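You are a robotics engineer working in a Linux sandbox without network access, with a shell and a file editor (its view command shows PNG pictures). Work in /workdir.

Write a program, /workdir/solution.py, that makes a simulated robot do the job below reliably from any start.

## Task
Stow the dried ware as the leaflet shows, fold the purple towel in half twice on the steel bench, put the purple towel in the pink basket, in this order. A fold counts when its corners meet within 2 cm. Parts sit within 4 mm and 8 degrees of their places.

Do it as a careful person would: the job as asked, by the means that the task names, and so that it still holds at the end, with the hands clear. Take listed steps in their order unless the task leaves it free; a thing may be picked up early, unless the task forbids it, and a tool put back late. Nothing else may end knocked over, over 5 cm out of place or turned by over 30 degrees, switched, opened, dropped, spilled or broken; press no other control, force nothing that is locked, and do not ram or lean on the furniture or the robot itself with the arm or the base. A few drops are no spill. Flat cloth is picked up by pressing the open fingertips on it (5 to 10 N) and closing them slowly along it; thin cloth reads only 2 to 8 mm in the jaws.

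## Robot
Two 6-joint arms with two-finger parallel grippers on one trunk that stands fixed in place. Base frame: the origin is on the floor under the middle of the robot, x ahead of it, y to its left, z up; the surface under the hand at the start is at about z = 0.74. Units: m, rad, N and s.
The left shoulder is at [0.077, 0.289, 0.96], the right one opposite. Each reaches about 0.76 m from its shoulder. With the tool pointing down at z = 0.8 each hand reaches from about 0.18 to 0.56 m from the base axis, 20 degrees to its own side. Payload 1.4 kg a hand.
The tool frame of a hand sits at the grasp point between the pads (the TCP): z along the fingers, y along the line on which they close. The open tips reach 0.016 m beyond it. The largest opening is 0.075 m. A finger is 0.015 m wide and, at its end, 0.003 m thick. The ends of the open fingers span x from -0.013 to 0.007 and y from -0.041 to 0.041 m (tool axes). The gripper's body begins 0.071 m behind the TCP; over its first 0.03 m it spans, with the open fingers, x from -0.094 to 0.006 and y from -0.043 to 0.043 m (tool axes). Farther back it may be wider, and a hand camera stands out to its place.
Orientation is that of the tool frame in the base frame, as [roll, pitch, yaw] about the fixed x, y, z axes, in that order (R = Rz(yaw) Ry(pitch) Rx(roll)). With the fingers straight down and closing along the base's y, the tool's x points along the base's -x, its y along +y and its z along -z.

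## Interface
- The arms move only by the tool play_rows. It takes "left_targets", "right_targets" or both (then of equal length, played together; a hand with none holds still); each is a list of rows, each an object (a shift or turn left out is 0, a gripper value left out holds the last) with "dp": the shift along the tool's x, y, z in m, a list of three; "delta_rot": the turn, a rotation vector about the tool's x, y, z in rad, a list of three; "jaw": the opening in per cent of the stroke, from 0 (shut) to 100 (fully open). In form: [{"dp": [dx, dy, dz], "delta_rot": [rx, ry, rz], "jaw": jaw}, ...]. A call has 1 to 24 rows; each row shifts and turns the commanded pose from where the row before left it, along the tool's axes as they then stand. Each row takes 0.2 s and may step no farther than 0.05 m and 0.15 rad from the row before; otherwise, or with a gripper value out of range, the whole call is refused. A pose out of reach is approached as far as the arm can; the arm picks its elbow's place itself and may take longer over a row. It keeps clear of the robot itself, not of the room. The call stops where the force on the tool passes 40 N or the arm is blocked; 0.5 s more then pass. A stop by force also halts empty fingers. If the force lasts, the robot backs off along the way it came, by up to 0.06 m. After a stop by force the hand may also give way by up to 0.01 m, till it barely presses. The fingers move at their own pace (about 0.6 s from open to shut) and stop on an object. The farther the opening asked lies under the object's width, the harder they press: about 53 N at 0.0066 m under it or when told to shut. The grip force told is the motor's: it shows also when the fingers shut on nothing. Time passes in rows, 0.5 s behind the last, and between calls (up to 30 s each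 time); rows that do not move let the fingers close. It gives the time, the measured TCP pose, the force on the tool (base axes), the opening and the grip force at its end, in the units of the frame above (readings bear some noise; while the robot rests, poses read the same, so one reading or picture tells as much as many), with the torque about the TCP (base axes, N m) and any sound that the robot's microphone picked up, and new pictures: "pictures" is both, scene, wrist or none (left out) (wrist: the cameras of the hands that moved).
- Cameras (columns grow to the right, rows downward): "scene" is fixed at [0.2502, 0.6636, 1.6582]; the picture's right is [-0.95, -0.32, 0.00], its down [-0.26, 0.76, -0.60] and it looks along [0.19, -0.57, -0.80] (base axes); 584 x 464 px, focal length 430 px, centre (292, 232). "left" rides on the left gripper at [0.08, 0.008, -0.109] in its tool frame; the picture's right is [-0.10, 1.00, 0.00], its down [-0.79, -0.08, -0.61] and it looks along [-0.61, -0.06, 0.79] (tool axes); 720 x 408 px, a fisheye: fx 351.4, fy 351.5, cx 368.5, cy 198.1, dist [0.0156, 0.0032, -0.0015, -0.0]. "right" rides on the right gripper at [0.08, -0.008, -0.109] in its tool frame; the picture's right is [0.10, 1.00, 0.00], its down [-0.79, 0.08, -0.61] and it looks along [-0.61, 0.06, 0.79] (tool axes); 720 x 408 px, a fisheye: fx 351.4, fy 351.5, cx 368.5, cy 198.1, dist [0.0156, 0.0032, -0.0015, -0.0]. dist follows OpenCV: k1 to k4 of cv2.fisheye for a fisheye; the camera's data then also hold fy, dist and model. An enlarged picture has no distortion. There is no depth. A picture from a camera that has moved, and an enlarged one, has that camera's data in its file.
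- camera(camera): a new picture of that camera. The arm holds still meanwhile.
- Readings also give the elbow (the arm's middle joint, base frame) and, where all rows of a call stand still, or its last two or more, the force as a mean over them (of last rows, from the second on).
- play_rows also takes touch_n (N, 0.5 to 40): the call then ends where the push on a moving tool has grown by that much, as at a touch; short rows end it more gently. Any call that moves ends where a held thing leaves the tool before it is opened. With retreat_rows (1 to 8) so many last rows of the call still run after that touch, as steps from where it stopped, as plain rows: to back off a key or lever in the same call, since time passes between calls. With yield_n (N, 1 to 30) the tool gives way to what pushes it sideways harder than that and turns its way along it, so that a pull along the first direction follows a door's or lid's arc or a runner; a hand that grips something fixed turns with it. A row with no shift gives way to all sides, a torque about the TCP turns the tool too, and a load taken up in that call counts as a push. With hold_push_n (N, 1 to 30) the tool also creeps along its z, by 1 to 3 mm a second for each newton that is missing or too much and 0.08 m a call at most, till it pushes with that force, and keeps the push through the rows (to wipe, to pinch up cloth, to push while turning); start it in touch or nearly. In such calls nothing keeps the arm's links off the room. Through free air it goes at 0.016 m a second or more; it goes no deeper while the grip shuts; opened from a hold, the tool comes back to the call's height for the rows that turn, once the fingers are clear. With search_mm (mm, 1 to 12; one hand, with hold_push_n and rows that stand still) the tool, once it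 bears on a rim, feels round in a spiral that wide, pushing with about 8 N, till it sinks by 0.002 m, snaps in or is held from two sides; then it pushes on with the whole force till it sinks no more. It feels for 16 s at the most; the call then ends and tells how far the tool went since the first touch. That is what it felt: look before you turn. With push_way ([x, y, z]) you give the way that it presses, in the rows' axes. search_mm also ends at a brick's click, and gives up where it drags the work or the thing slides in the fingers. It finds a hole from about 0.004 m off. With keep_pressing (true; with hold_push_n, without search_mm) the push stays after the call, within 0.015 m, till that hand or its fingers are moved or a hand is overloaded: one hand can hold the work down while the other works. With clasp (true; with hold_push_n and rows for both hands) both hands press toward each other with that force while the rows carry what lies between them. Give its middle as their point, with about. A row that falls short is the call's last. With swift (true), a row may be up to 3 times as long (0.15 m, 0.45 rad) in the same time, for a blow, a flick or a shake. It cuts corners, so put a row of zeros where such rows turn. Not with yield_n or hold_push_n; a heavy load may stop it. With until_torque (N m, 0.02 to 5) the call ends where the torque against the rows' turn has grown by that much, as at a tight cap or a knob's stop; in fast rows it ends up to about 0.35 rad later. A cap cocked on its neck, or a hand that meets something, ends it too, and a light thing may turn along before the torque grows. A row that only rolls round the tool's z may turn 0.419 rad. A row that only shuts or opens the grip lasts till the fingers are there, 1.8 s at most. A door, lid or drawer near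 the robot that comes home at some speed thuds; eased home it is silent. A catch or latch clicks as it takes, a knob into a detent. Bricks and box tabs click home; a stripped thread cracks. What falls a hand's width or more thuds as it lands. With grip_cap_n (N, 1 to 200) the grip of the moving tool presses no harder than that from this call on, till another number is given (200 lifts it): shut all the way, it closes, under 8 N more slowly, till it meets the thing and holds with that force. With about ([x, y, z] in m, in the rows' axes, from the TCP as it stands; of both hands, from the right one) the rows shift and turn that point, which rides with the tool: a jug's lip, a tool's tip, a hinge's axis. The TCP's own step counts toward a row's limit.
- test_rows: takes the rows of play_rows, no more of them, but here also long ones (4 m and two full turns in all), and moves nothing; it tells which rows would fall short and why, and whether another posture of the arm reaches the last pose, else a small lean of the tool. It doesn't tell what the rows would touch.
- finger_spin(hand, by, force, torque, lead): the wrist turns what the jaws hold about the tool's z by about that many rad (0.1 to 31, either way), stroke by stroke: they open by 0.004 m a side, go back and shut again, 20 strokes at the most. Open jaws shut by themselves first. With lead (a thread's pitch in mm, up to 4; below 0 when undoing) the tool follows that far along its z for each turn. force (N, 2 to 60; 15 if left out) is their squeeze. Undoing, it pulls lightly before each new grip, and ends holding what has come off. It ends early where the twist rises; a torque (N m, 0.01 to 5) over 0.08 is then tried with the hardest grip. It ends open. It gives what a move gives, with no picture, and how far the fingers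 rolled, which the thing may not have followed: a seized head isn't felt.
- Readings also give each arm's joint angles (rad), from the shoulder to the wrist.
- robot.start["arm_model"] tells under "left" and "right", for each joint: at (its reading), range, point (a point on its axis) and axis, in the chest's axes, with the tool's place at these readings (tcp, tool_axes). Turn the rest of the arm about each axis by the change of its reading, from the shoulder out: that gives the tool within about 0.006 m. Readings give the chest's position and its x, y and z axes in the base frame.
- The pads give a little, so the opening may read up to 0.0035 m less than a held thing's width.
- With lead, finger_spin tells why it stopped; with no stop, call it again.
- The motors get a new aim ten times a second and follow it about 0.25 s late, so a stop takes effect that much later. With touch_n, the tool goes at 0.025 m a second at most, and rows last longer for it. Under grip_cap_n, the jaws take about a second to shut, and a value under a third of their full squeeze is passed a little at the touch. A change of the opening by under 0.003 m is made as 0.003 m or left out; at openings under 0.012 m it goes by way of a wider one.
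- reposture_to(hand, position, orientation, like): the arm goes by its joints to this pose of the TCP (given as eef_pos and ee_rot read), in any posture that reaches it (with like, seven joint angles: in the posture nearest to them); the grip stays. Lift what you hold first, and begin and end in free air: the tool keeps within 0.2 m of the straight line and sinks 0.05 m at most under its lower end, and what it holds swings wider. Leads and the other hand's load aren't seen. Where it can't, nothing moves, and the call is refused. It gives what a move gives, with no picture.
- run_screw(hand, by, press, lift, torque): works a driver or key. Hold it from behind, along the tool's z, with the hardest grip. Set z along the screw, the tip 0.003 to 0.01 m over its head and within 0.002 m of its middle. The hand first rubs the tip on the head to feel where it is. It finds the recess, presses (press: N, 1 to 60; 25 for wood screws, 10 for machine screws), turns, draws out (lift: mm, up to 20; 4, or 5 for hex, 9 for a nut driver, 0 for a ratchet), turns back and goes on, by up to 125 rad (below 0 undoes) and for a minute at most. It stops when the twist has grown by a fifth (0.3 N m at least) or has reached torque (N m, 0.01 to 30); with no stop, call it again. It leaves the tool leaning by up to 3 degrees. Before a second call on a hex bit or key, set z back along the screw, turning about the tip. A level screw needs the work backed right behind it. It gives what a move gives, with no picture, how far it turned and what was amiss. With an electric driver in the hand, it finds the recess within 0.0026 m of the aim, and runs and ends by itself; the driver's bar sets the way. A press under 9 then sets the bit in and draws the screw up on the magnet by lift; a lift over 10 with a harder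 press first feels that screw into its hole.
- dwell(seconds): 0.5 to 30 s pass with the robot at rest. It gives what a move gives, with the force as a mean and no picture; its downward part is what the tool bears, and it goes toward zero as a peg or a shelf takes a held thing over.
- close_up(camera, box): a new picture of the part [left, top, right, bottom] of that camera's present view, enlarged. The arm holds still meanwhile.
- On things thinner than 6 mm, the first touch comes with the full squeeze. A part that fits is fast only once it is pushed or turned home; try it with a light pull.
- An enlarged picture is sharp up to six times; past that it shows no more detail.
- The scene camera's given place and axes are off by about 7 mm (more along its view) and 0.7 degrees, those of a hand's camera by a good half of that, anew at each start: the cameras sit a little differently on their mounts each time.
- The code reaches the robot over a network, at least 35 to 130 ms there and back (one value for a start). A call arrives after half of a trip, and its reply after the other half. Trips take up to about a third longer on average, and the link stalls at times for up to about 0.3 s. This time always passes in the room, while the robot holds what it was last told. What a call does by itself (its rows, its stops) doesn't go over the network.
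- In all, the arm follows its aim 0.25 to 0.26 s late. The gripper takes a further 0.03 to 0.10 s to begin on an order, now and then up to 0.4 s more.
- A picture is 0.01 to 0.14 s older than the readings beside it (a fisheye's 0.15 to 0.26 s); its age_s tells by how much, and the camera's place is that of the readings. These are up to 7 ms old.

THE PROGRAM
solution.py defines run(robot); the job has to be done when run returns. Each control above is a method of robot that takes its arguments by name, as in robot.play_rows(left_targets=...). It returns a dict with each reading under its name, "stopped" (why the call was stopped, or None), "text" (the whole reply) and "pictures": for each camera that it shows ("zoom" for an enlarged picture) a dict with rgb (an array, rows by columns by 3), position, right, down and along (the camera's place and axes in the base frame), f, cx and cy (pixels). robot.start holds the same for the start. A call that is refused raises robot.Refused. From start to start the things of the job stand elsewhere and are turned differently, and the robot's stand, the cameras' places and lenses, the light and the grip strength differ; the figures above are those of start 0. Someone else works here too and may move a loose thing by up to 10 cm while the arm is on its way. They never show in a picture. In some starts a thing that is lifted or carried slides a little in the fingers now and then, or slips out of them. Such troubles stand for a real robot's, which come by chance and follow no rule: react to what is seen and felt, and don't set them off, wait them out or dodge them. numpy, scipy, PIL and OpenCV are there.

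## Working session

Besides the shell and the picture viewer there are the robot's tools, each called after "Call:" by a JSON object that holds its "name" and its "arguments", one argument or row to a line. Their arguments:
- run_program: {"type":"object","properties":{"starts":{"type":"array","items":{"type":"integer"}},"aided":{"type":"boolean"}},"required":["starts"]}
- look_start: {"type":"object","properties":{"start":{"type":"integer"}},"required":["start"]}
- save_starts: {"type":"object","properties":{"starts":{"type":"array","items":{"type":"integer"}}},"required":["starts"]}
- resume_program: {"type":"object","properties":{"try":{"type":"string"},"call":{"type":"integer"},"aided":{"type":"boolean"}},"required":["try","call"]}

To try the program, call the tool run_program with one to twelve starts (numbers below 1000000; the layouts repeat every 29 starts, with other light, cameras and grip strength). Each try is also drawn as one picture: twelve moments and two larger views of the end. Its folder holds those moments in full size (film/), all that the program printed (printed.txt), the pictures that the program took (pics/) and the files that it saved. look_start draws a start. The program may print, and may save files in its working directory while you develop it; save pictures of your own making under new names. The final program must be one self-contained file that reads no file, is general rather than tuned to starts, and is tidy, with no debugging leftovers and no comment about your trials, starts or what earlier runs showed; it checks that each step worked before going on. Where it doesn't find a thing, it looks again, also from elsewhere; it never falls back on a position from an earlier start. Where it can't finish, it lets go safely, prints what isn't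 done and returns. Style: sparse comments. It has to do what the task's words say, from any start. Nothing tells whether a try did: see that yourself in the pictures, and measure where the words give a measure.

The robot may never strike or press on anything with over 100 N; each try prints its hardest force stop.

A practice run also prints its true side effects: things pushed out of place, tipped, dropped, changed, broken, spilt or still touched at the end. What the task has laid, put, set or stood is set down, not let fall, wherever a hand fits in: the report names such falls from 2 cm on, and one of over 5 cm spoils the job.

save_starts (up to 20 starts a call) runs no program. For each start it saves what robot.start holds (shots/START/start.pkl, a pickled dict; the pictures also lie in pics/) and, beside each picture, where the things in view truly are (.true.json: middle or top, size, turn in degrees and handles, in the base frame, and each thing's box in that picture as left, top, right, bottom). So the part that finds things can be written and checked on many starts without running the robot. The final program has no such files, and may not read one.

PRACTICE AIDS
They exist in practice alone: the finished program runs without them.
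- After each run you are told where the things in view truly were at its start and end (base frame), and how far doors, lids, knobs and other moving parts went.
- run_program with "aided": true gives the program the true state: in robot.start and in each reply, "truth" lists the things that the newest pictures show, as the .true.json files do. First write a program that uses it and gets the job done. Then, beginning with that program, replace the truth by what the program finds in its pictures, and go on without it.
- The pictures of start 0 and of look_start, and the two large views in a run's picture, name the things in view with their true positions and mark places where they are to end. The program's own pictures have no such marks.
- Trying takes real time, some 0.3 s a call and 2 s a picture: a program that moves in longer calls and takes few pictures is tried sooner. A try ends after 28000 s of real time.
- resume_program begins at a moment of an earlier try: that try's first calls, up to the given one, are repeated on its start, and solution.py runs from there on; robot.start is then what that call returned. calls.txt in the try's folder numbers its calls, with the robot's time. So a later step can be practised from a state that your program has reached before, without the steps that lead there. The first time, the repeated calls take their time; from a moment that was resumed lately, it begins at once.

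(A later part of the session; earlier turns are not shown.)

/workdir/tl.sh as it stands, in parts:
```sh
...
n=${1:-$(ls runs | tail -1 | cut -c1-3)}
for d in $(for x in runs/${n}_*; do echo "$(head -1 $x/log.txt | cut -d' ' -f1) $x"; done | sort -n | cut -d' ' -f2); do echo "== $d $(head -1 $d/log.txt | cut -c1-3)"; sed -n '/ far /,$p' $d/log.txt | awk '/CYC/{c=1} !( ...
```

```bash
cd /workdir && for s in 173; do echo == $s; sed -n '/^plan/,/DONE1/p' runs/088_start$s/log.txt | grep -v "in hand\|moved\|miss" | cut -c1-175; done
```

```text
== 173
plan large basin right (90, 1, 0) 65.2
   near  [ 4.1  1.3 15.2] [-10.4  -3.4  10.4] L(7 -16 13|6,-5)
   open  [-2.4 -0.4  4.8] [1.1 0.  0.9] L(5 -17 11|4,-4)
   back  away [0.79 0.61] [ 3.8  1.3 -1.7] L(-7 -4 13|2,-6)
   measure l 0.27 [-4.1  5. ] z 7.9 tilt 1.1 L(-6 -3 10|2,-6) bbbbbts
   measure l 0.30 [-6.8  0.1] z 8.2 tilt 0.8 L(-6 -3 10|2,-6) bs
   nudge right [-1.   -0.01 -0.  ] 37.0
   nudged [ 0.4 -0.7 -0.7] [-3.1 -1.4  1. ] L(1 -1 8|0,-4)
   measure l 0.31 [0.6 0.1] z 8.6 tilt 0.7 L(1 -1 8|0,-4) bs
plan small basin right (80, 1, 0) 135.1
   near  [ 6.8  1.1 15.3] [-3.1 -3.   1.7] L(1 -1 8|0,-4) S(8 0 15|0,2)
   open  [ 8.   2.8 17.6] [1.7 2.  3.3] L(1 -1 8|1,-4) S(8 0 16|1,2)
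   back  away [0.97 0.25] [ 3.2  2.7 -1.1] L(-2 0 8|0,-2) S(2 -2 13|1,2)
   measure s 0.25 [ 1.9 -1. ] z 12.0 tilt 0.6 L(-2 -1 8|0,-2) S(2 -2 13|1,2) bts
   measure s 0.28 [ 0.9 -1.1] z 12.2 tilt 1.0 L(-2 -1 8|0,-2) S(2 -2 13|1,2) bs
   measure l 0.28 [-2.4  1.2] z 8.2 tilt 0.5 L(-2 -1 8|0,-2) S(2 -2 13|1,2) bs
   nudge left [ 0.78 -0.62  0.  ] 31.0
   nudged [-1.7  1.2 -0.1] [ 1.5 -0.9 -0.4] L(-2 -1 8|0,-2) S(-4 0 12|1,2)
   measure s 0.26 [-5.4  0.8] z 12.5 tilt 0.8 L(-2 -1 8|0,-2) S(-4 0 12|1,2) bbbts
   measure l 0.25 [-2.8 -0.1] z 8.2 tilt 0.5 L(-2 -1 8|0,-2) S(-4 0 12|1,2) bbbts
   nudge left [-0.99  0.15 -0.  ] 28.0
   nudged [-1.7  1.1 -1.9] [ 1.4 -1.3  0.1] L(1 -1 8|0,-2) S(-1 -1 12|0,2)
   measure s 0.27 [-2.7  1.2] z 11.8 tilt 1.2 L(1 -1 8|0,-2) S(-1 -1 12|0,2) bbbts
   measure l 0.26 [-0.8 -0.6] z 8.6 tilt 0.4 L(1 -1 8|0,-2) S(-1 -1 12|0,2) bbbts
   nudge right [-1.   -0.01 -0.  ] 37.0
   nudged [-0.1  0.3  0.6] [-4.4 -2.5  0. ] L(1 -1 8|0,-2) S(-1 -1 12|0,2)
   measure s 0.27 [-1.4  0.3] z 11.6 tilt 0.7 L(1 -1 8|0,-2) S(-1 -1 12|0,2) bs
   measure l 0.31 [0.2 0.3] z 7.8 tilt 0.8 L(1 -1 8|0,-2) S(-1 -1 12|0,2) bs
plan bowl left (100, 1, 0) 253.3
   near  [ 0.5  0.7 18.5] [-4.3  1.1 -1.6] S(-1 -1 12|0,2) B(-1 -2 21|0,-2)
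   open  [ 1.2 -1.8 20.4] [ 3.6 -2.  -0.8] S(-1 -1 12|0,2) B(-1 -2 17|0,-2)
   back  away [ 0.99 -0.13] [ 3.8 -2.5 -0.9] S(-1 -1 12|0,2) B(-1 -2 17|0,-2)
   measure b 0.66 [-1.7 -1.3] z 16.0 tilt 0.3 L(1 -1 8|0,-2) S(-1 -1 12|0,2) B(-1 -2 17|0,-2) bbts
   measure b 0.66 [-2.2 -1. ] z 15.8 tilt 0.7 L(1 -1 8|0,-2) S(-1 -1 12|0,2) B(-1 -2 17|0,-2) bts
plan bowl left (170, -1, 0) 287.2
   near  [-0.5 -0.8 29.4] [-1.8  0.6 -0.4] B(-1 -1 17|1,-2) B(1 0 31|0,0)
   open  [ 1.4 -0.4 28.8] [ 4.3 -2.2  0.3] B(-1 -2 17|0,-2) B(-1 -2 26|0,-2)
   back  away [ 0.85 -0.53] [ 3.2 -2.4 -0.5] B(-1 -2 17|0,-2) B(-1 -2 26|0,-2)
   measure b 0.63 [-1.1 -1.4] z 24.9 tilt 0.3 S(-1 -1 12|0,2) B(-1 -2 17|0,-2) B(-1 -2 26|0,-2) bts
plan bowl left (200, -1, 0) 325.0
   near  [-0.4 -1.1 39. ] [ 2.1 -1.9 -2. ] B(-1 -2 26|0,-2) B(-1 0 40|0,0)
   open  [ 1.6 -0.5 41.1] [ 5.2 -2.2  0.5] B(-1 -2 26|0,-2) B(-1 -2 36|0,-2)
   back  away [ 0.89 -0.46] [ 4.2 -2.1  0.6] B(-1 -2 26|0,-2) B(-1 -2 36|0,-2)
   measure b 0.69 [-1.  -1.9] z 34.3 tilt 0.3 B(-1 -2 17|0,-2) B(-1 -2 26|0,-2) B(-1 -2 36|0,-2) ts
plan bowl left (40, 1, 0) 357.4
   near  [ 0.9  0.2 48.1] [-3.3  1.6 -2.1] B(-1 -2 36|0,-2) B(-1 -3 50|0,2)
   open  [ 1.9 -2.2 48.6] [ 5.8 -2.9  0.2] B(-1 -2 36|0,-2) B(-1 -2 45|0,-2)
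   back  away [ 1.   -0.03] [ 2.8 -1.5  0. ] B(-1 -2 36|0,-2) B(-1 -2 45|0,-2)
   measure b 0.69 [-1.9 -1.1] z 45.1 tilt 0.8 B(-1 -2 26|0,-2) B(-1 -2 36|0,-2) B(-1 -2 45|0,-2) bts
plan bowl left (260, -1, 0) 393.4
   near  [ 1.4 -1.4 59.8] [ 0.   0.3 -1. ] B(0 -2 45|0,-2) B(2 -1 61|1,0)
   open  [ 1.9 -0.1 59.2] [ 3.6 -1.9  0. ] B(-1 -2 45|0,-2) B(-1 -2 54|0,-2)
   back  away [ 0.84 -0.54] [ 4.3 -2.6 -0.6] B(-1 -2 45|0,-2) B(-1 -2 54|0,-2)
   measure b 0.70 [-1.2 -0.8] z 53.7 tilt 1.0 B(-1 -2 36|0,-2) B(-1 -2 45|0,-2) B(-1 -2 54|0,-2) ts
plan bowl right (0, 1, -45) 436.5
   near  [ 0.8  0.3 68. ] [3.  1.3 0.8] B(8 3 58|10,-2) B(2 -2 70|1,-2)
   open  [-4.8 -2.7 62.6] [4.7 2.6 0.1] B(11 5 57|7,-0) B(9 4 66|7,-0)
   back  away [ 0.99 -0.1 ] [ 4.5  1.9 -0.6] B(9 5 56|5,0) B(8 4 65|5,2)
   measure b 0.70 [6.1 3.4] z 66.1 tilt 5.0 B(7 3 45|0,1) B(9 5 56|5,0) B(8 4 65|5,2) t
   measure b 0.69 [6.4 5.3] z 67.0 tilt 5.1 B(7 3 45|0,1) B(9 5 56|5,0) B(8 4 65|5,2) s
   nudge left [0.99 0.11 0.  ] 43.0
   nudged [-0.  -0.2  0.1] [ 5.4 -3.6  0.8] B(8 5 56|5,2) B(8 4 65|5,2)
   measure b 0.69 [6.5 4.1] z 65.2 tilt 4.6 B(7 3 45|0,1) B(9 5 56|5,2) B(8 4 65|5,2) ts
   nudge left [0.99 0.11 0.  ] 43.0
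   nudged [ 0.7 -0.   1.1] [ 5.8 -3.8  0.5] B(8 5 56|5,2) B(7 4 65|5,2)
   measure b 0.70 [5.3 4.3] z 65.6 tilt 4.1 B(6 3 45|0,1) B(8 5 55|5,2) B(7 4 65|5,2) ts
   nudge left [0.99 0.11 0.  ] 43.0
   nudged [-0.1  0.7  1.1] [ 2.9 -2.2  0.4] B(7 5 55|5,2) B(7 4 65|5,2)
   measure b 0.69 [5.4 4.4] z 64.7 tilt 3.9 B(6 3 45|0,2) B(7 5 55|5,2) B(7 4 65|5,2) ts
   nudge left [0.99 0.11 0.  ] 43.0
   nudged [ 0.3 -1.3  3.6] [-0.3 -0.3  0.5] B(7 4 55|4,2) B(7 4 65|4,2)
   measure b 0.69 [4.9 4.3] z 65.2 tilt 3.5 B(6 3 45|0,2) B(7 4 55|4,2) B(7 4 65|4,2) ts
   nudge left [0.99 0.11 0.  ] 43.0
   nudged [0.9 1.1 0.6] [ 6.  -1.9 -0.5] B(5 2 54|1,2) B(4 2 63|1,2)
   measure b 0.69 [3.7 3.6] z 63.3 tilt 0.4 B(5 2 45|0,2) B(5 2 53|0,2) B(5 2 63|0,2) ts
DONE1 L(1 -1 8|0,-2) S(1 0 12|0,4) B(5 3 17|0,2) B(5 3 26|0,2) B(5 3 35|0,1) B(5 2 45|0,2) B(5 2 53|0,2) B(5 2 63|0,2) 567.0 wall 850
```

```bash
cd /workdir && for s in 174 170 172 167; do echo == $s; sed -n '/^plan bowl/,/DONE1/p' runs/088_start$s/log.txt | awk '/^plan/{printf "%s %s %s %s %s |",$3,$4,$5,$6,$7} /in hand/{printf " %s",$4} /near /{sub(/.*\] /,""); printf " near %s",$NF=="" ? "" : $(NF-2)" "$(NF-1)" "$NF} /measure/{printf " meas"; for(i=1;i<=NF;i++) if($i=="z") printf " z%s t%s",$(i+1),$(i+3); printf " %s %s %s\n",$(NF-3),$(NF-2),$(NF-1)} /AGAIN|nudge /{print}' | cut -c1-200; done
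```

```text
== 174
left (90, 1, 0) 222.6 | 3.6 4.5 4.4 near B(-1 0 18|0,4) meas z16.1 t0.4 B(-1 0 17|0,4)
 meas z16.0 t0.5 B(-1 0 17|0,4)
left (260, -1, 0) 260.7 | 2.3 3.4 3.7 near B(1 0 30|1,4) meas z25.4 t0.2 B(-1 0 26|0,4)
left (200, -1, 0) 296.7 | 0.1 0.6 0.4 near B(0 0 39|0,0) meas z35.3 t0.3 B(-1 0 36|0,2)
left (20, 1, 0) 328.5 | 3.8 meas now the measured
 meas now the measured
   AGAIN stopped in row 5 (left hand): the held thing left the tool; the commanded pose is now the measured one
left (300, -1, 0) 354.3 | -3.0 -3.1 -2.9 near B(-11 1 50|0,-3) meas z45.7 t4.7 B(-11 0 48|7,-2)
 meas z43.1 t0.1 B(-11 0 48|7,-2)
   nudge left [-0.97  0.25 -0.  ] 28.0
 meas z45.0 t0.6 B(-3 0 46|0,-4)
   nudge right [-1.    0.02 -0.  ] 28.0
 meas z45.4 t0.2 B(-2 -1 46|0,-3)
right (20, 1, 0) 437.4 | 3.9 7.2 7.0 near B(-2 0 58|0,7) meas z57.5 t0.4 B(-2 -1 57|0,7)
left (40, 1, 0) 485.3 | -4.2 -4.4 -4.9 near B(14 -6 76|1,-5) meas z64.0 t3.3 B(-1 2 71|8,-10)
 meas z67.4 t5.5 B(-1 2 71|8,-10)
== 170
left (160, 1, -36) 411.9 | 7.0 7.2 7.5 near B(-1 -1 23|1,6) meas z13.8 t0.7 B(-1 0 17|0,8)
 meas z13.7 t1.0 B(-1 0 17|0,8)
   nudge right [0.55 0.83 0.  ] 40.0
 meas z15.3 t0.8 12|0,2) B(-2 -1
left (310, -1, -36) 473.3 | 2.5 1.4 1.7 near B(-1 1 31|1,2) meas z27.8 t5.5 B(-11 2 31|6,-4)
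 meas z25.8 t1.6 B(-11 2 31|6,-4)
   nudge left [-0.98  0.21 -0.  ] 40.0
 meas z26.8 t1.1 B(-1 -3 28|0,-4)
   nudge right [-0.75 -0.66 -0.  ] 31.0
 meas z27.7 t0.1 B(1 -2 28|0,-6)
left (260, -1, -36) 558.8 | 5.0 -0.6 -1.6 near B(1 -2 44|1,-2) meas z36.0 t0.4 B(2 -2 37|0,-4)
left (60, 1, -36) 589.0 | -0.7 -0.9 -1.1 near B(1 -2 52|1,-1) meas z46.0 t0.2 B(2 -2 46|0,-5)
 meas z44.9 t0.4 B(2 -2 46|0,-5)
left (310, -1, -36) 623.0 | 2.9 2.9 2.4 near B(2 -1 61|0,2) meas z57.6 t1.0 B(2 -2 58|1,4)
right (120, -1, 0) 662.8 | -2.2 -2.8 -2.6 near B(2 0 75|1,-4) meas z66.8 t0.4 B(2 -2 69|1,-2)
 meas z68.7 t0.3 B(2 -2 69|1,-2)
== 172
left (90, 1, 0) 181.7 | 1.7 2.5 2.4 near B(-1 -1 22|0,2) meas z15.1 t0.4 B(-1 -1 17|0,2)
left (180, 1, 0) 213.8 |   AGAIN it was moved
left (80, 1, 0) 226.6 | -1.8 -0.8 -1.1 near B(0 -1 30|0,-1) meas z25.8 t0.6 B(-1 -1 26|0,3)
left (200, -1, 0) 259.6 | 0.1 2.7 2.4 near B(-1 -2 38|0,2) meas z34.0 t0.4 B(-1 -1 35|0,2)
left (270, -1, 0) 296.8 | -0.8 -0.5 0.1 near B(3 -2 52|1,0) meas z44.0 t1.8 B(-1 0 46|2,1)
left (270, -1, 0) 334.9 | -0.9 -5.3 -5.0 near B(1 -1 60|0,-5) meas z54.4 t0.5 B(-1 0 56|0,-5)
right (0, 1, -36) 375.9 | -1.7 -3.4 -1.4 near B(0 1 70|1,-2) meas z67.7 t1.1 B(1 0 67|0,-2)
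 meas z69.1 t0.5 B(1 0 67|0,-2)
== 167
left (80, 1, 0) 168.9 | 1.7 2.6 2.5 near B(-2 0 17|0,2) meas z15.4 t0.8 B(-3 3 17|0,2)
 meas z15.4 t0.8 B(-3 3 17|0,2)
left (260, -1, 0) 203.3 | 0.8 0.7 0.4 near B(-1 2 32|1,0) meas z25.2 t0.5 B(-3 3 26|0,2)
 meas z25.5 t0.9 B(-3 3 26|0,2)
   nudge left [-0.83  0.56 -0.  ] 28.0
 meas z25.7 t0.8 B(0 0 26|0,2)
left (200, -1, 0) 264.7 | 0.2 -0.0 0.5 near B(1 1 39|0,0) meas z34.7 t0.5 B(0 0 36|0,4)
left (20, 1, 0) 300.1 | 2.8 3.5 4.1 near B(-1 -1 49|0,4) meas z44.5 t1.1 B(1 0 45|0,3)
left (300, -1, 0) 336.8 | -1.9 -2.0 -2.4 near B(1 1 57|0,-2) meas z54.5 t0.6 B(1 1 55|1,-2)
right (40, 1, 0) 380.0 | 2.8 2.6 2.7 near B(0 -1 70|0,2) meas z67.4 t1.3 B(1 0 67|1,2)
 meas z67.3 t1.2 B(1 0 67|1,2)
```

```bash
cd /workdir; ls; wc -l src/*.py
```

```text
__pycache__
basin_cases.pkl
basin_views.pkl
cal1.py
cal2.py
cal3.py
cal4.py
cals.pkl
crop.py
e.py
e1.py
e10.py
e11.py
e12.py
e13.py
e2.py
e3.py
e4.py
e5.py
e5lib.py
e6.py
e6_R2.py
e7.py
e8.py
e9.py
ed.py
fin.py
final_083.py
kin.py
l2.sh
l3.sh
l4.sh
lad.py
ladle.npy
ladle_views.pkl
last.sh
lv.py
m6.sh
mk.sh
mkroom.py
mont.py
off.py
old_f_ladles_085.py
old_f_ladles_087.py
old_g_towel.py
old_g_towel_066.py
old_g_towel_068.py
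old_g_towel_074.py
old_g_towel_082.py
old_g_towel_087.py
old_g_towel_R1.py
old_g_towel_arch.py
old_g_towel_arch2.py
old_g_towel_hook.py
oor.pkl
pics
runs
score.py
shots
solution.py
src
start0
strip.py
t1.py
t10.py
t11.py
t11b.py
t12.py
t13.py
t14.py
t15.py
t16.py
t17.py
t18.py
t19.py
t2.py
t2.sh
t20.py
t21.py
t22.py
t23.py
t24.py
t25.py
t26.py
t27.py
t28.py
t29.py
t3.py
t3.sh
t30.py
t31.py
t32.py
t33.py
t34.py
t35.py
t36.py
t37.py
t38.py
t39.py
t4.py
t40.py
t41.py
t42.py
t43.py
t44.py
t45.py
t46.py
t47.py
t48.py
t49.py
t5.py
t50.py
t51.py
t52.py
t53.py
t54.py
t55.py
t56.py
t57.py
t58.py
t59.py
t6.py
t60.py
t61.py
t62.py
t63.py
t64.py
t65.py
t66.py
t67.py
t68.py
t69.py
t7.py
t70.py
t71.py
t72.py
t73.py
t74.py
t75.py
t8.py
t9.py
tl.sh
tune.py
v
v009_0.pkl
v009_1.pkl
v009_21.pkl
v009_3.pkl
var
   181 src/a_core.py
   201 src/b_arm.py
   443 src/c_sight.py
   248 src/d_room.py
   150 src/dev.py
   434 src/e_ware.py
   377 src/f_ladles.py
    74 src/g_shape.py
   513 src/g_towel.py
    36 src/h_main.py
    55 src/x0.py
  2712 total
```

```bash
cd /workdir; cat src/e_ware.py
```

```text
# For a pinch on the rim: its radius and height, the slope of the wall, how deep the tips go, and the mass.
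PINCH = {BOWL: (0.0595, 0.053, 22, 0.009, 0.2),
         SMALL_BASIN: (0.0745, 0.05, 42, 0.02, 0.1),
         LARGE_BASIN: (0.0885, 0.056, 42, 0.024, 0.15)}
ORDER = [LARGE_BASIN, SMALL_BASIN] + [BOWL] * BOWLS
SEATS = 0.008, 0.012, 0.016
# The ware nests as deep as the leaflet shows only if it is turned by whole facets.
BOWL_STEP, FACET = 0.01, 22.5
# Radius and height at which the fingers bear on the rim, from inside and from outside.
RIMS = {BOWL: ((0.0555, 0.052), (0.0605, 0.052)),
        SMALL_BASIN: ((0.0655, 0.0475), (0.079, 0.049)),
        LARGE_BASIN: ((0.0808, 0.053), (0.092, 0.0546))}
# How far a vessel, and a ladle, may have moved in the fingers: from the usual to a bad slide.
SLIPS = (((0.0015, 0.0012, 0.0015, 0.04, 0.04, 0.02), (0.003, 0.0015, 0.004, 0.12, 0.15, 0.03), (0.005, 0.002, 0.006, 0.12, 0.4, 0.05)),
         ((0.002, 0.0006, 0.0007, 0.03, 0.04, 0.01), (0.006, 0.001, 0.002, 0.08, 0.15, 0.03), (0.012, 0.001, 0.003, 0.15, 0.4, 0.05)))
AJAR, FORK = 0.032, 0.056
TRIES = 5


def upright(axis):
    """The least turn that makes an axis vertical."""
    return turn(unit(np.cross(axis, UP)) * np.arccos(np.clip(axis[2], -1, 1)))


def limited(v, most):
    return v * min(1, most / (np.linalg.norm(v) + 1e-12))


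def pinch_pose(thing, azimuth, side, lean):
    """The hand's pose for a pinch on the rim of a vessel."""
    radius, height, slope, depth, _ = PINCH[thing.kind]
    square = tool(azimuth + 180, slope, 90 * side)
    R = square @ about((0, 1, 0), lean)
    p = radius * heading(azimuth) + height * UP + depth * square[:, 2] - TIP * R[:, 2] + 0.003 * R[:, 0]
    tipped = upright(thing.R[:, 2]).T if thing.tilt > 2 else np.eye(3)
    return thing.p + tipped @ p, tipped @ R


class Job:
    """What the steps share: the robot, the room and ways through it."""

    def __init__(self, room):
        self.room, self.body = room, room.body

    def other(self, arm):
        return self.body.left if arm is self.body.right else self.body.right

    def nearest_arm(self, p):
        return min(self.body.arms, key=lambda arm: dist(arm.foot, p))

    def travel(self, arm, p, R, over=0.9, **options):
        """Goes up, across and down to a pose."""
        start, R0 = arm.goal()
        path = [(at(start, over), R0)] if start[2] < over - 0.01 and dist(start, p) > 0.03 else []
        if p[2] < over - 0.01 and dist(start, p) > 0.03:
            path.append((at(p, over), R))
        self.body.move({arm: [*path, (p, R)]}, **options)

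    def park(self, arm, **options):
        if dist(arm.p, (0.26, 0.33 * arm.sign)) > 0.02:
            self.travel(arm, vec(0.26, 0.33 * arm.sign, 0.97), tool(), 0.95, **options)

    def withdraw(self, arm):
        """Lets go where the hand is, and backs out along the fingers."""
        arm.burden, arm.aim = 0, arm.read_pose()
        with suppress(Again):
            self.body.grip([arm], min(arm.gap + 0.012, OPEN))
        for way in (-0.04 * arm.R[:, 2], 0.04 * UP):
            with suppress(Again):
                self.body.shift(arm, way, step=0.012)

    def in_hand(self, arm, view, held):
        """The held thing (kind, place and axes in the hand), measured anew."""
        (p, R), (kind, offset, axes) = view.hand, held
        fits = []
        for spread, first in zip(SLIPS[kind is LADLE], (2500, 12000, 30000)):
            thing = Thing(kind, p + R @ offset, R @ axes, vec(*spread), (p + 0.01 * R[:, 2], R))
            fits.append((view.polish(thing, first=first) - 0.01 * len(fits), thing))
            if fits[-1][0] > CLEAR[kind] + 0.1 * (kind is LADLE):
                break
        clear, thing = max(fits, key=lambda f: f[0])
        log('   in hand', ytru(self.room.robot.last, thing), np.round([f[0] for f in fits], 2), (thing.x[:3] * 1e3).round(1), np.degrees(thing.x[3:]).round(1), 'tilt %.1f' % thing.tilt, arm.gap)
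        if arm.gap < 0.0012 or clear < 0.6 * CLEAR[kind]:
            raise Again("it is not in the hand")
        return kind, R.T @ (thing.p - p), R.T @ thing.R

    def carried(self, arm, held):
        p, R = arm.pose
        return Thing(held[0], p + R @ held[1], R @ held[2])

    def view_of(self, arm, target, aside=0, distance=0.27):
        """Takes the hand's camera to a place from which it sees a target."""
        self.park(self.other(arm))
        for tilt in range(10, 71, 10):
            p, R = self.room.vantage(arm, target, tool(arm.azimuth(target) + aside, tilt), distance)
            if self.ease(arm, p, R, OPEN) < 1:
                self.travel(arm, p, R, 0.93, jaw=OPEN, rest=3)
                return self.room.look(arm)
        return None

    def ease(self, arm, p, R, gap, skip=(), back=0.0, spare=0.06):
        """How well a pose suits: 0 is best, above 1 it cannot be taken."""
        reach = min(arm.spare(p, R), arm.spare(p + back * UP, R))
        if reach < spare:
            return 9.0
        fingers, body = hand_points(p, R, gap)
        room = min(self.room.clearance(fingers, skip), self.room.clearance(body) - 0.004)
        inner = dist(p - 0.2 * R[:, 2], arm.foot)
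        if room < 0.002 or inner < 0.13:
            return 9.0
        trunk = np.maximum(body[:, 0] - 0.15, np.abs(body[:, 1]) - 0.24).min()
        return np.dot((0.35, 0.4, 0.2, 0.9), np.maximum(0, 1 - vec(reach / 0.3, room / 0.015, inner / 0.2, trunk / 0.03)))


class Stacking(Job):
    """Nests the basins and bowls on the stand's ring."""

    def __init__(self, room):
        super().__init__(room)
        self.stack, self.upset, self.failed, self.pinch = [], [], [], None
        self.last_seen, self.dropped = room.stand.p, False

    def offset(self, thing):
        return at(thing.point(0, 0, 0.04) - self.room.stand.p, 0)

    def seat(self):
        """Where the foot of the next vessel belongs."""
        axis, level = self.room.stand.p, len(self.stack)
        if level < 3:
            return at(axis, BENCH + SEATS[level])
        off, usual = limited(self.offset(self.stack[-1]), 0.008), BENCH + SEATS[2] + BOWL_STEP * (level - 3)
        z = usual + 0.7 * np.clip(self.stack[-1].p[2] - usual, -0.004, 0.006)
        return at(axis + off - limited(off, 0.0015), z + BOWL_STEP)

    def hover(self):
        return max([BENCH + 0.04] + [t.p[2] + t.kind.height for t in self.stack]) + 0.012

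    def plan(self, arm, thing, seat):
        """The pinch that suits both the vessel's place and its seat; None if there is none."""
        seated, home, plans = Thing(thing.kind, seat), arm.azimuth(seat) + 180, []
        for side in (1, -1):
            for lean in (0, -12, -24, -36, -45):
                there = min(self.ease(arm, *pinch_pose(seated, home + a, side, lean), 0.02, self.stack,
                                      self.hover() - seat[2], 0.12) for a in range(-90, 91, 10))
                if there < 1:
                    failed = [a for p, (a, s, _) in self.failed if s == side and dist(p, thing.p) < 0.03]
                    here, azimuth = min((self.ease(arm, *pinch_pose(thing, a, side, lean), AJAR, [thing], 0.07)
                                         + sum(abs(wrap(a - b)) < 35 for b in failed), a) for a in range(0, 360, 10))
                    plans.append((here + there + abs(lean) / 100, azimuth, side, lean))
        return min(plans)[1:] if plans and min(plans)[0] < 5 else None

    def spare_places(self, kind, near):
        """Free flat places for a vessel between the robot and the stand, the nearest first."""
        room, places = self.room, []
        for x in np.arange(0.27, room.stand.p[0] - 0.04, 0.02):
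            for y in np.arange(-0.5, 0.3, 0.02) + room.stand.p[1]:
                z = room.ground(vec(x, y, 0), kind.discs[-1][0])
                if z and all(dist((x, y), t.p) > t.kind.radius + kind.radius + 0.02 for t in room.things if t.kind.discs):
                    places.append(vec(x, y, z))
        return sorted(places, key=lambda p: dist(p, near))

    def route(self, thing):
        """The arm that takes a vessel, and where to: its seat or, if that is too far, within the other arm's reach."""
        arm, seat = self.nearest_arm(thing.p), self.seat()
        for hand in (arm, self.other(arm)):
            if self.plan(hand, thing, seat):
                return hand, seat, True
        for place in self.spare_places(thing.kind, self.other(arm).foot)[:120:4]:
            if self.plan(arm, thing, place) and self.plan(self.other(arm), Thing(thing.kind, place), seat):
                return arm, place, False
        raise GiveUp(f"a {thing.kind.name} is out of reach")

    def relocate(self, view, thing):
        """Replaces a listed vessel by what this picture shows of it."""
        self.room.forget(thing)
        self.last_seen = thing.p
        seen = self.room.locate(view, thing.kind, thing.p)
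        if seen is None:
            raise Again("it is not where it was")
        self.room.things.append(seen)
        log('   moved %.1f tilt %.1f' % (1e3 * dist(seen.p, thing.p), seen.tilt))
        return seen

    def pick(self, arm, thing, seat):
        body, room = self.body, self.room
        for _ in range(4):
            pinch = self.plan(arm, thing, seat)
            log('plan', thing.kind.name, arm.side, pinch, body.reply['time_s'])
            if pinch is None:
                raise Again("there is no pinch for it")
            self.pinch = thing.p, pinch
            p, R = pinch_pose(thing, *pinch)
            self.travel(arm, p - 0.035 * R[:, 2] + 0.025 * UP, R, 0.88, jaw=AJAR, rest=3)
            before, thing = thing, self.relocate(room.look(arm), thing)
            if dist(before.p, thing.p) < 0.012:
                break
        p, R = pinch_pose(thing, *pinch)
        body.go(arm, p - 0.02 * R[:, 2], R, step=0.02, rest=3)
        before, thing = thing, self.relocate(room.snap(arm), thing)
        if dist(before.p, thing.p) > 0.006:
            raise Again("it was moved")
        p, R = pinch_pose(thing, *pinch)
        body.trim(arm, p - 0.02 * R[:, 2], R, 0.002, 1)
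        body.shift(arm, 0.02 * R[:, 2], step=0.008, rest=1)
        body.trim(arm, p, R, 0.001, 2)
        log('   miss', (R.T @ (arm.p - p) * 1e3).round(1))
        p, R = arm.pose
        room.forget(thing)
        body.grip([arm], 0.012, 2)
        body.grip([arm], 0)
        arm.burden = PINCH[thing.kind][4]
        body.shift(arm, 0.015 * UP, step=0.008, rest=3)
        return self.in_hand(arm, room.snap(arm), (thing.kind, R.T @ (thing.p - p), R.T @ thing.R))

    def level(self, held, centre, R):
        """The hand's pose that holds the vessel upright at a place."""
        R = upright(R @ held[2][:, 2]) @ R
        return centre - R @ held[1], R

    def holding(self, arm, held, centre, spin=0.0):
        """The same, with the vessel turned by whole facets."""
        R = self.level(held, centre, arm.R)[1]
        yaw = bearing(R @ held[2][:, 0])
        return self.level(held, centre, about(UP, FACET * round((yaw + spin) / FACET) - yaw) @ R)

    def best_spin(self, arm, held, seat, high):
        for spare in (0.02, -0.04, -0.1):
            cost, spin = min((self.ease(arm, *self.holding(arm, held, seat, s), 0.02, self.stack, high - seat[2], spare)
                              + abs(s) / 2000, s) for s in np.arange(-180, 180, FACET))
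            if cost < 5:
                return spin
        raise Again("it sits badly in the hand")

    def carry(self, arm, held, seat, high):
        """Brings a vessel over its seat, as low as the things on the way allow."""
        low = BENCH + 0.072
        first = self.level(held, at(self.carried(arm, held).p, low), arm.R)
        last = self.holding(arm, held, at(seat, high), self.best_spin(arm, held, seat, high))
        before = last[0] - 0.1 * heading(arm.azimuth(seat)) * (high > low), last[1]
        middle = arm.midway(first, before)
        middle = self.level(held, at(middle[0] + middle[1] @ held[1], max(high, low)), middle[1])
        self.body.move({arm: [first, middle, before, last]}, step=0.03, angle=0.1, rest=3)
        return self.in_hand(arm, self.room.look(arm, [self.carried(arm, held)]), held)

    def set_down(self, arm, held, seat, nested):
        """Lets a vessel go just above its seat, where the outer finger is still clear of the rim below."""
        body, room, kind = self.body, self.room, held[0]
        away = unit(at(seat - arm.p, 0))
        tight = nested and kind is SMALL_BASIN
        seat = seat + (0.002 * UP + 0.0055 * away if tight else 0.003 * UP if nested and kind is BOWL else 0.0015 * UP)
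        p, R = self.holding(arm, held, seat + 0.007 * UP)
        body.trim(arm, at(p, arm.p[2]), R, 0.002, 1)
        body.shift(arm, (p[2] - arm.p[2]) * UP, step=0.012, rest=1)
        body.trim(arm, p, R, 0.001, 2)
        held = self.in_hand(arm, room.snap(arm), held)
        body.trim(arm, *self.holding(arm, held, seat), 0.001, 3)
        log('   near ', ((self.carried(arm, held).p - at(room.stand.p, BENCH)) * 1e3).round(1), arm.force, tru(body.reply))
        body.shift(arm, -0.002 * away, jaw=arm.gap + (0.0055 if tight else 0.012), rest=1)
        log('   open ', ((self.carried(arm, held).p - at(room.stand.p, BENCH)) * 1e3).round(1), arm.force, tru(body.reply))
        arm.burden = 0
        if tight:
            body.grip([arm], arm.gap + 0.012, 4, 0.0062 * arm.R[:, 1] * np.sign(arm.R[:, 1] @ away))
        body.shift(arm, -(PINCH[kind][3] + 0.012) * arm.R[:, 2] - 0.005 * away * tight, step=0.006)
        log('   back ', 'away', away[:2].round(2), arm.force, tru(body.reply))
        body.shift(arm, 0.035 * UP - 0.005 * arm.R[:, 2], jaw=AJAR, rest=3)

    def measure(self, arm, kind, around, view=None, others=()):
        """The vessel that lies at a place in the stack, or None."""
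        thing = Thing(kind, around, spread=vec(0.004, 0.004, 0.002, 0.03, 0.03, 1e-5) if kind is BOWL else STANDING)
        view = view or self.room.look(arm, [thing])
        clear = view.polish(thing, others)
        log('   measure', kind.name[0], '%.2f' % clear, (self.offset(thing)[:2] * 1e3).round(1), 'z %.1f tilt %.1f' % ((thing.p[2] - BENCH) * 1e3, thing.tilt), tru(self.body.robot.last, 3), ''.join(t.kind.name[0] for t in view.marks))
        thing.landmark = False
        return thing if clear > 0.8 * CLEAR[kind] else None

    def look_at_ring(self, arm, tilt=24, roll=90):
        ring = self.room.stand.p
        self.park(self.other(arm))
        p = at(ring - 0.085 * heading(arm.azimuth(ring)), max(0.87, self.hover() + 0.045))
        self.travel(arm, *arm.leaned(p, tool(arm.azimuth(ring), tilt, roll), 0.1), jaw=AJAR, rest=3)
        return self.room.look(arm)

    def exposed(self):
        """The vessels of the stack that can still be seen and moved, from the top down."""
        return self.stack[::-1][:2 if len(self.stack) == 2 else 1]

    def remeasure(self, arm):
        for hand in (arm, self.other(arm)):
            view, seen = self.look_at_ring(hand), []
            for thing in self.exposed():
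                seen.append(self.measure(hand, thing.kind, thing.p, view, [t for t in seen if t]))
                if seen[-1]:
                    self.stack[self.stack.index(thing)] = self.room.things[self.room.things.index(thing)] = seen[-1]
            if seen[0]:
                return
        raise Again("the top of the stack is not seen")

    def nudge_pose(self, centre, kind, azimuth, tilt, pull):
        """The pose in which both open fingers just touch a vessel's near rim, from inside or outside."""
        radius, height = RIMS[kind][not pull]
        x, y, z = (0.0064, 0.0041, 0.002) if pull else (-0.008, 0, 0.013)
        R = tool(azimuth, tilt)
        return centre + height * UP - np.sqrt(radius ** 2 - (FORK / 2 + y) ** 2) * heading(azimuth) - R @ vec(x, 0, z), R

    def centre(self, tried):
        """Moves the stack's top to the middle: the two fingers, like a fork, pull or push a near rim."""
        body, exposed, ways = self.body, self.exposed(), []
        nudges = [(exposed[0], self.offset(exposed[0]), True)]
        if len(self.stack) != 3:
            nudges.append((exposed[-1], np.mean([self.offset(t) for t in exposed], axis=0), False))
        for (thing, off, pull), arm, aside in product(nudges, body.arms, range(-45, 46, 15)):
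            goal = at(self.room.stand.p + self.offset(thing) - off, thing.p[2])
            azimuth = arm.azimuth(goal) + aside
            poses = [self.nudge_pose(goal, thing.kind, azimuth, tilt, pull) for tilt in range(28, 46, 3)]
            pose = next((pose for pose in poses if arm.spare(pose[0] + 0.012 * heading(azimuth) + 0.02 * UP, pose[1]) > 0.08), None)
            back = heading(azimuth) * (1 if pull else -1)
            score = unit(off) @ back - abs(aside) / 400 + 0.1 * (dist(arm.p, goal) < 0.25)
            if pose and score > 0.4 and off @ back > 0.0012 and self.ease(arm, *pose, FORK, self.stack) < 1:
                ways.append((score + 0.1 * pull - 0.3 * tried.count((arm, pull)), arm, pull, pose, back, off))
        if not ways:
            return False
        _, arm, pull, (p, R), back, off = max(ways, key=lambda w: w[0])
        tried.append((arm, pull))
        log('   nudge', arm.side, back.round(2), np.degrees(np.arccos(-R[2, 2])).round())
        self.park(self.other(arm))
        start = p + off + 0.004 * back
        self.travel(arm, start + 0.025 * UP, R, max(0.9, self.hover() + 0.03), jaw=FORK, rest=3)
        self.room.look(arm)
        body.go(arm, start, R, step=0.01, rest=1)
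        body.trim(arm, start, R, 0.001, 2)
        body.shift(arm, p - start, step=0.002, rest=1)
        body.trim(arm, p, R, 0.0007, 2)
        log('   nudged', ((arm.p - p) * 1e3).round(1), arm.force, tru(body.reply))
        body.move({arm: [(p + 0.006 * back + 0.003 * UP, R), (p + 0.008 * back + 0.03 * UP, R)]}, step=0.008)
        self.remeasure(arm)
        return True

    def learn_ring(self):
        """Looks at the empty ring from the postures in which the hands will work there."""
        left, right = self.body.arms
        for arm, tilt, roll in ((left, 24, -90), (left, 24, 90), (right, 24, -90), (right, 42, 90)):
            self.look_at_ring(arm, tilt, roll)
        self.room.fixed = len(self.room.views)

    def add(self, thing):
        self.stack.append(thing)
        self.room.things.append(thing)

    def seek(self, kind):
        """Looks for a vessel that is not where it should be: on the stack, where it was last, then everywhere."""
        room, seat = self.room, self.seat()
        if dist(self.last_seen, seat) < 0.15:
            arm = self.nearest_arm(seat)
            seen = self.measure(arm, kind, seat, self.look_at_ring(arm))
            if seen and seen.p[2] > seat[2] - 0.005 and seen.tilt < 12:
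                return self.add(seen)
        sweep = [vec(x, y + room.stand.p[1], BENCH) for x in (0.3, 0.52) for y in (-0.55, -0.3, -0.05, 0.2)]
        sweep.sort(key=lambda p: dist(p, self.last_seen))
        for place, aside in [(self.last_seen, 0), (self.last_seen, 40), *[(p, 0) for p in sweep]]:
            view = self.view_of(self.nearest_arm(place), at(place, BENCH + 0.04), aside)
            if view and (seen := room.locate(view, kind, at(place, BENCH), 0.25)):
                log('   found', seen.p, seen.tilt)
                self.upset += [seen.p] * self.dropped
                self.dropped = False
                return room.things.append(seen)
        raise GiveUp(f"a {kind.name} was not found")

    def loose(self, kind):
        return [t for t in self.room.all_of(kind) if t not in self.stack]

    def put_back(self, arm):
        """After a mishap: lowers what may still be in the fingers till it stands, and lets go."""
        if arm.burden:
            self.last_seen, self.dropped = at(arm.p, BENCH), True
        if arm.burden and arm.gap > 0.0012:
            with suppress(Again):
                self.body.shift(arm, (BENCH + 0.045 - arm.p[2]) * UP, step=0.005, touch_n=8)
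        self.withdraw(arm)

    def take_one(self, kind):
        """One attempt to bring a vessel of this kind to the stack, or nearer to it."""
        room = self.room
        if len(self.loose(kind)) < ORDER[len(self.stack):].count(kind):
            return self.seek(kind)
        thing = min(self.loose(kind), key=lambda t: dist(t.p, room.stand.p) + any(dist(t.p, p) < 0.03 for p in self.upset))
        arm, seat, nested = self.route(thing)
        self.park(self.other(arm))
        try:
            held = self.pick(arm, thing, seat)
            held = self.carry(arm, held, seat, self.hover() if nested else BENCH + 0.072)
            self.set_down(arm, held, seat, nested)
        except Again as trouble:
            self.failed += [self.pinch] * isinstance(trouble, OutOfReach)
            self.put_back(arm)
            raise
        self.last_seen = seat
        if nested:
            seen = self.measure(arm, kind, seat)
            if seen and seen.p[2] > seat[2] - 0.005:
                self.add(seen)
        elif seen := room.locate(room.look(arm), kind, seat):
            room.things.append(seen)

    def is_true(self, within):
        return all(np.linalg.norm(self.offset(thing)) < within for thing in self.exposed())

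    def true_up(self):
        """Checks the vessel that was set last, by a second look where in doubt, and nudges it to its place."""
        within = 0.002 if len(self.stack) < 5 else 0.003
        if len(self.stack) in (2, len(ORDER)) or not self.is_true(within):
            self.remeasure(min(self.body.arms, key=lambda arm: dist(arm.p, self.room.stand.p)))
        tried = []
        for nudges in range(5):
            if self.is_true(within + 0.0003 * nudges) or not self.centre(tried):
                return

    def run(self):
        self.learn_ring()
        for level, kind in enumerate(ORDER):
            for _ in range(3 * TRIES):
                try:
                    if len(self.stack) > level:
                        self.true_up()
                        break
                    self.take_one(kind)
                except Again as why:
                    log('   AGAIN', why)
                    for arm in self.body.arms:
                        if arm.p[2] < 0.87:
                            self.withdraw(arm)
            if len(self.stack) == level:
                raise GiveUp(f"a {kind.name} could not be stacked")
```

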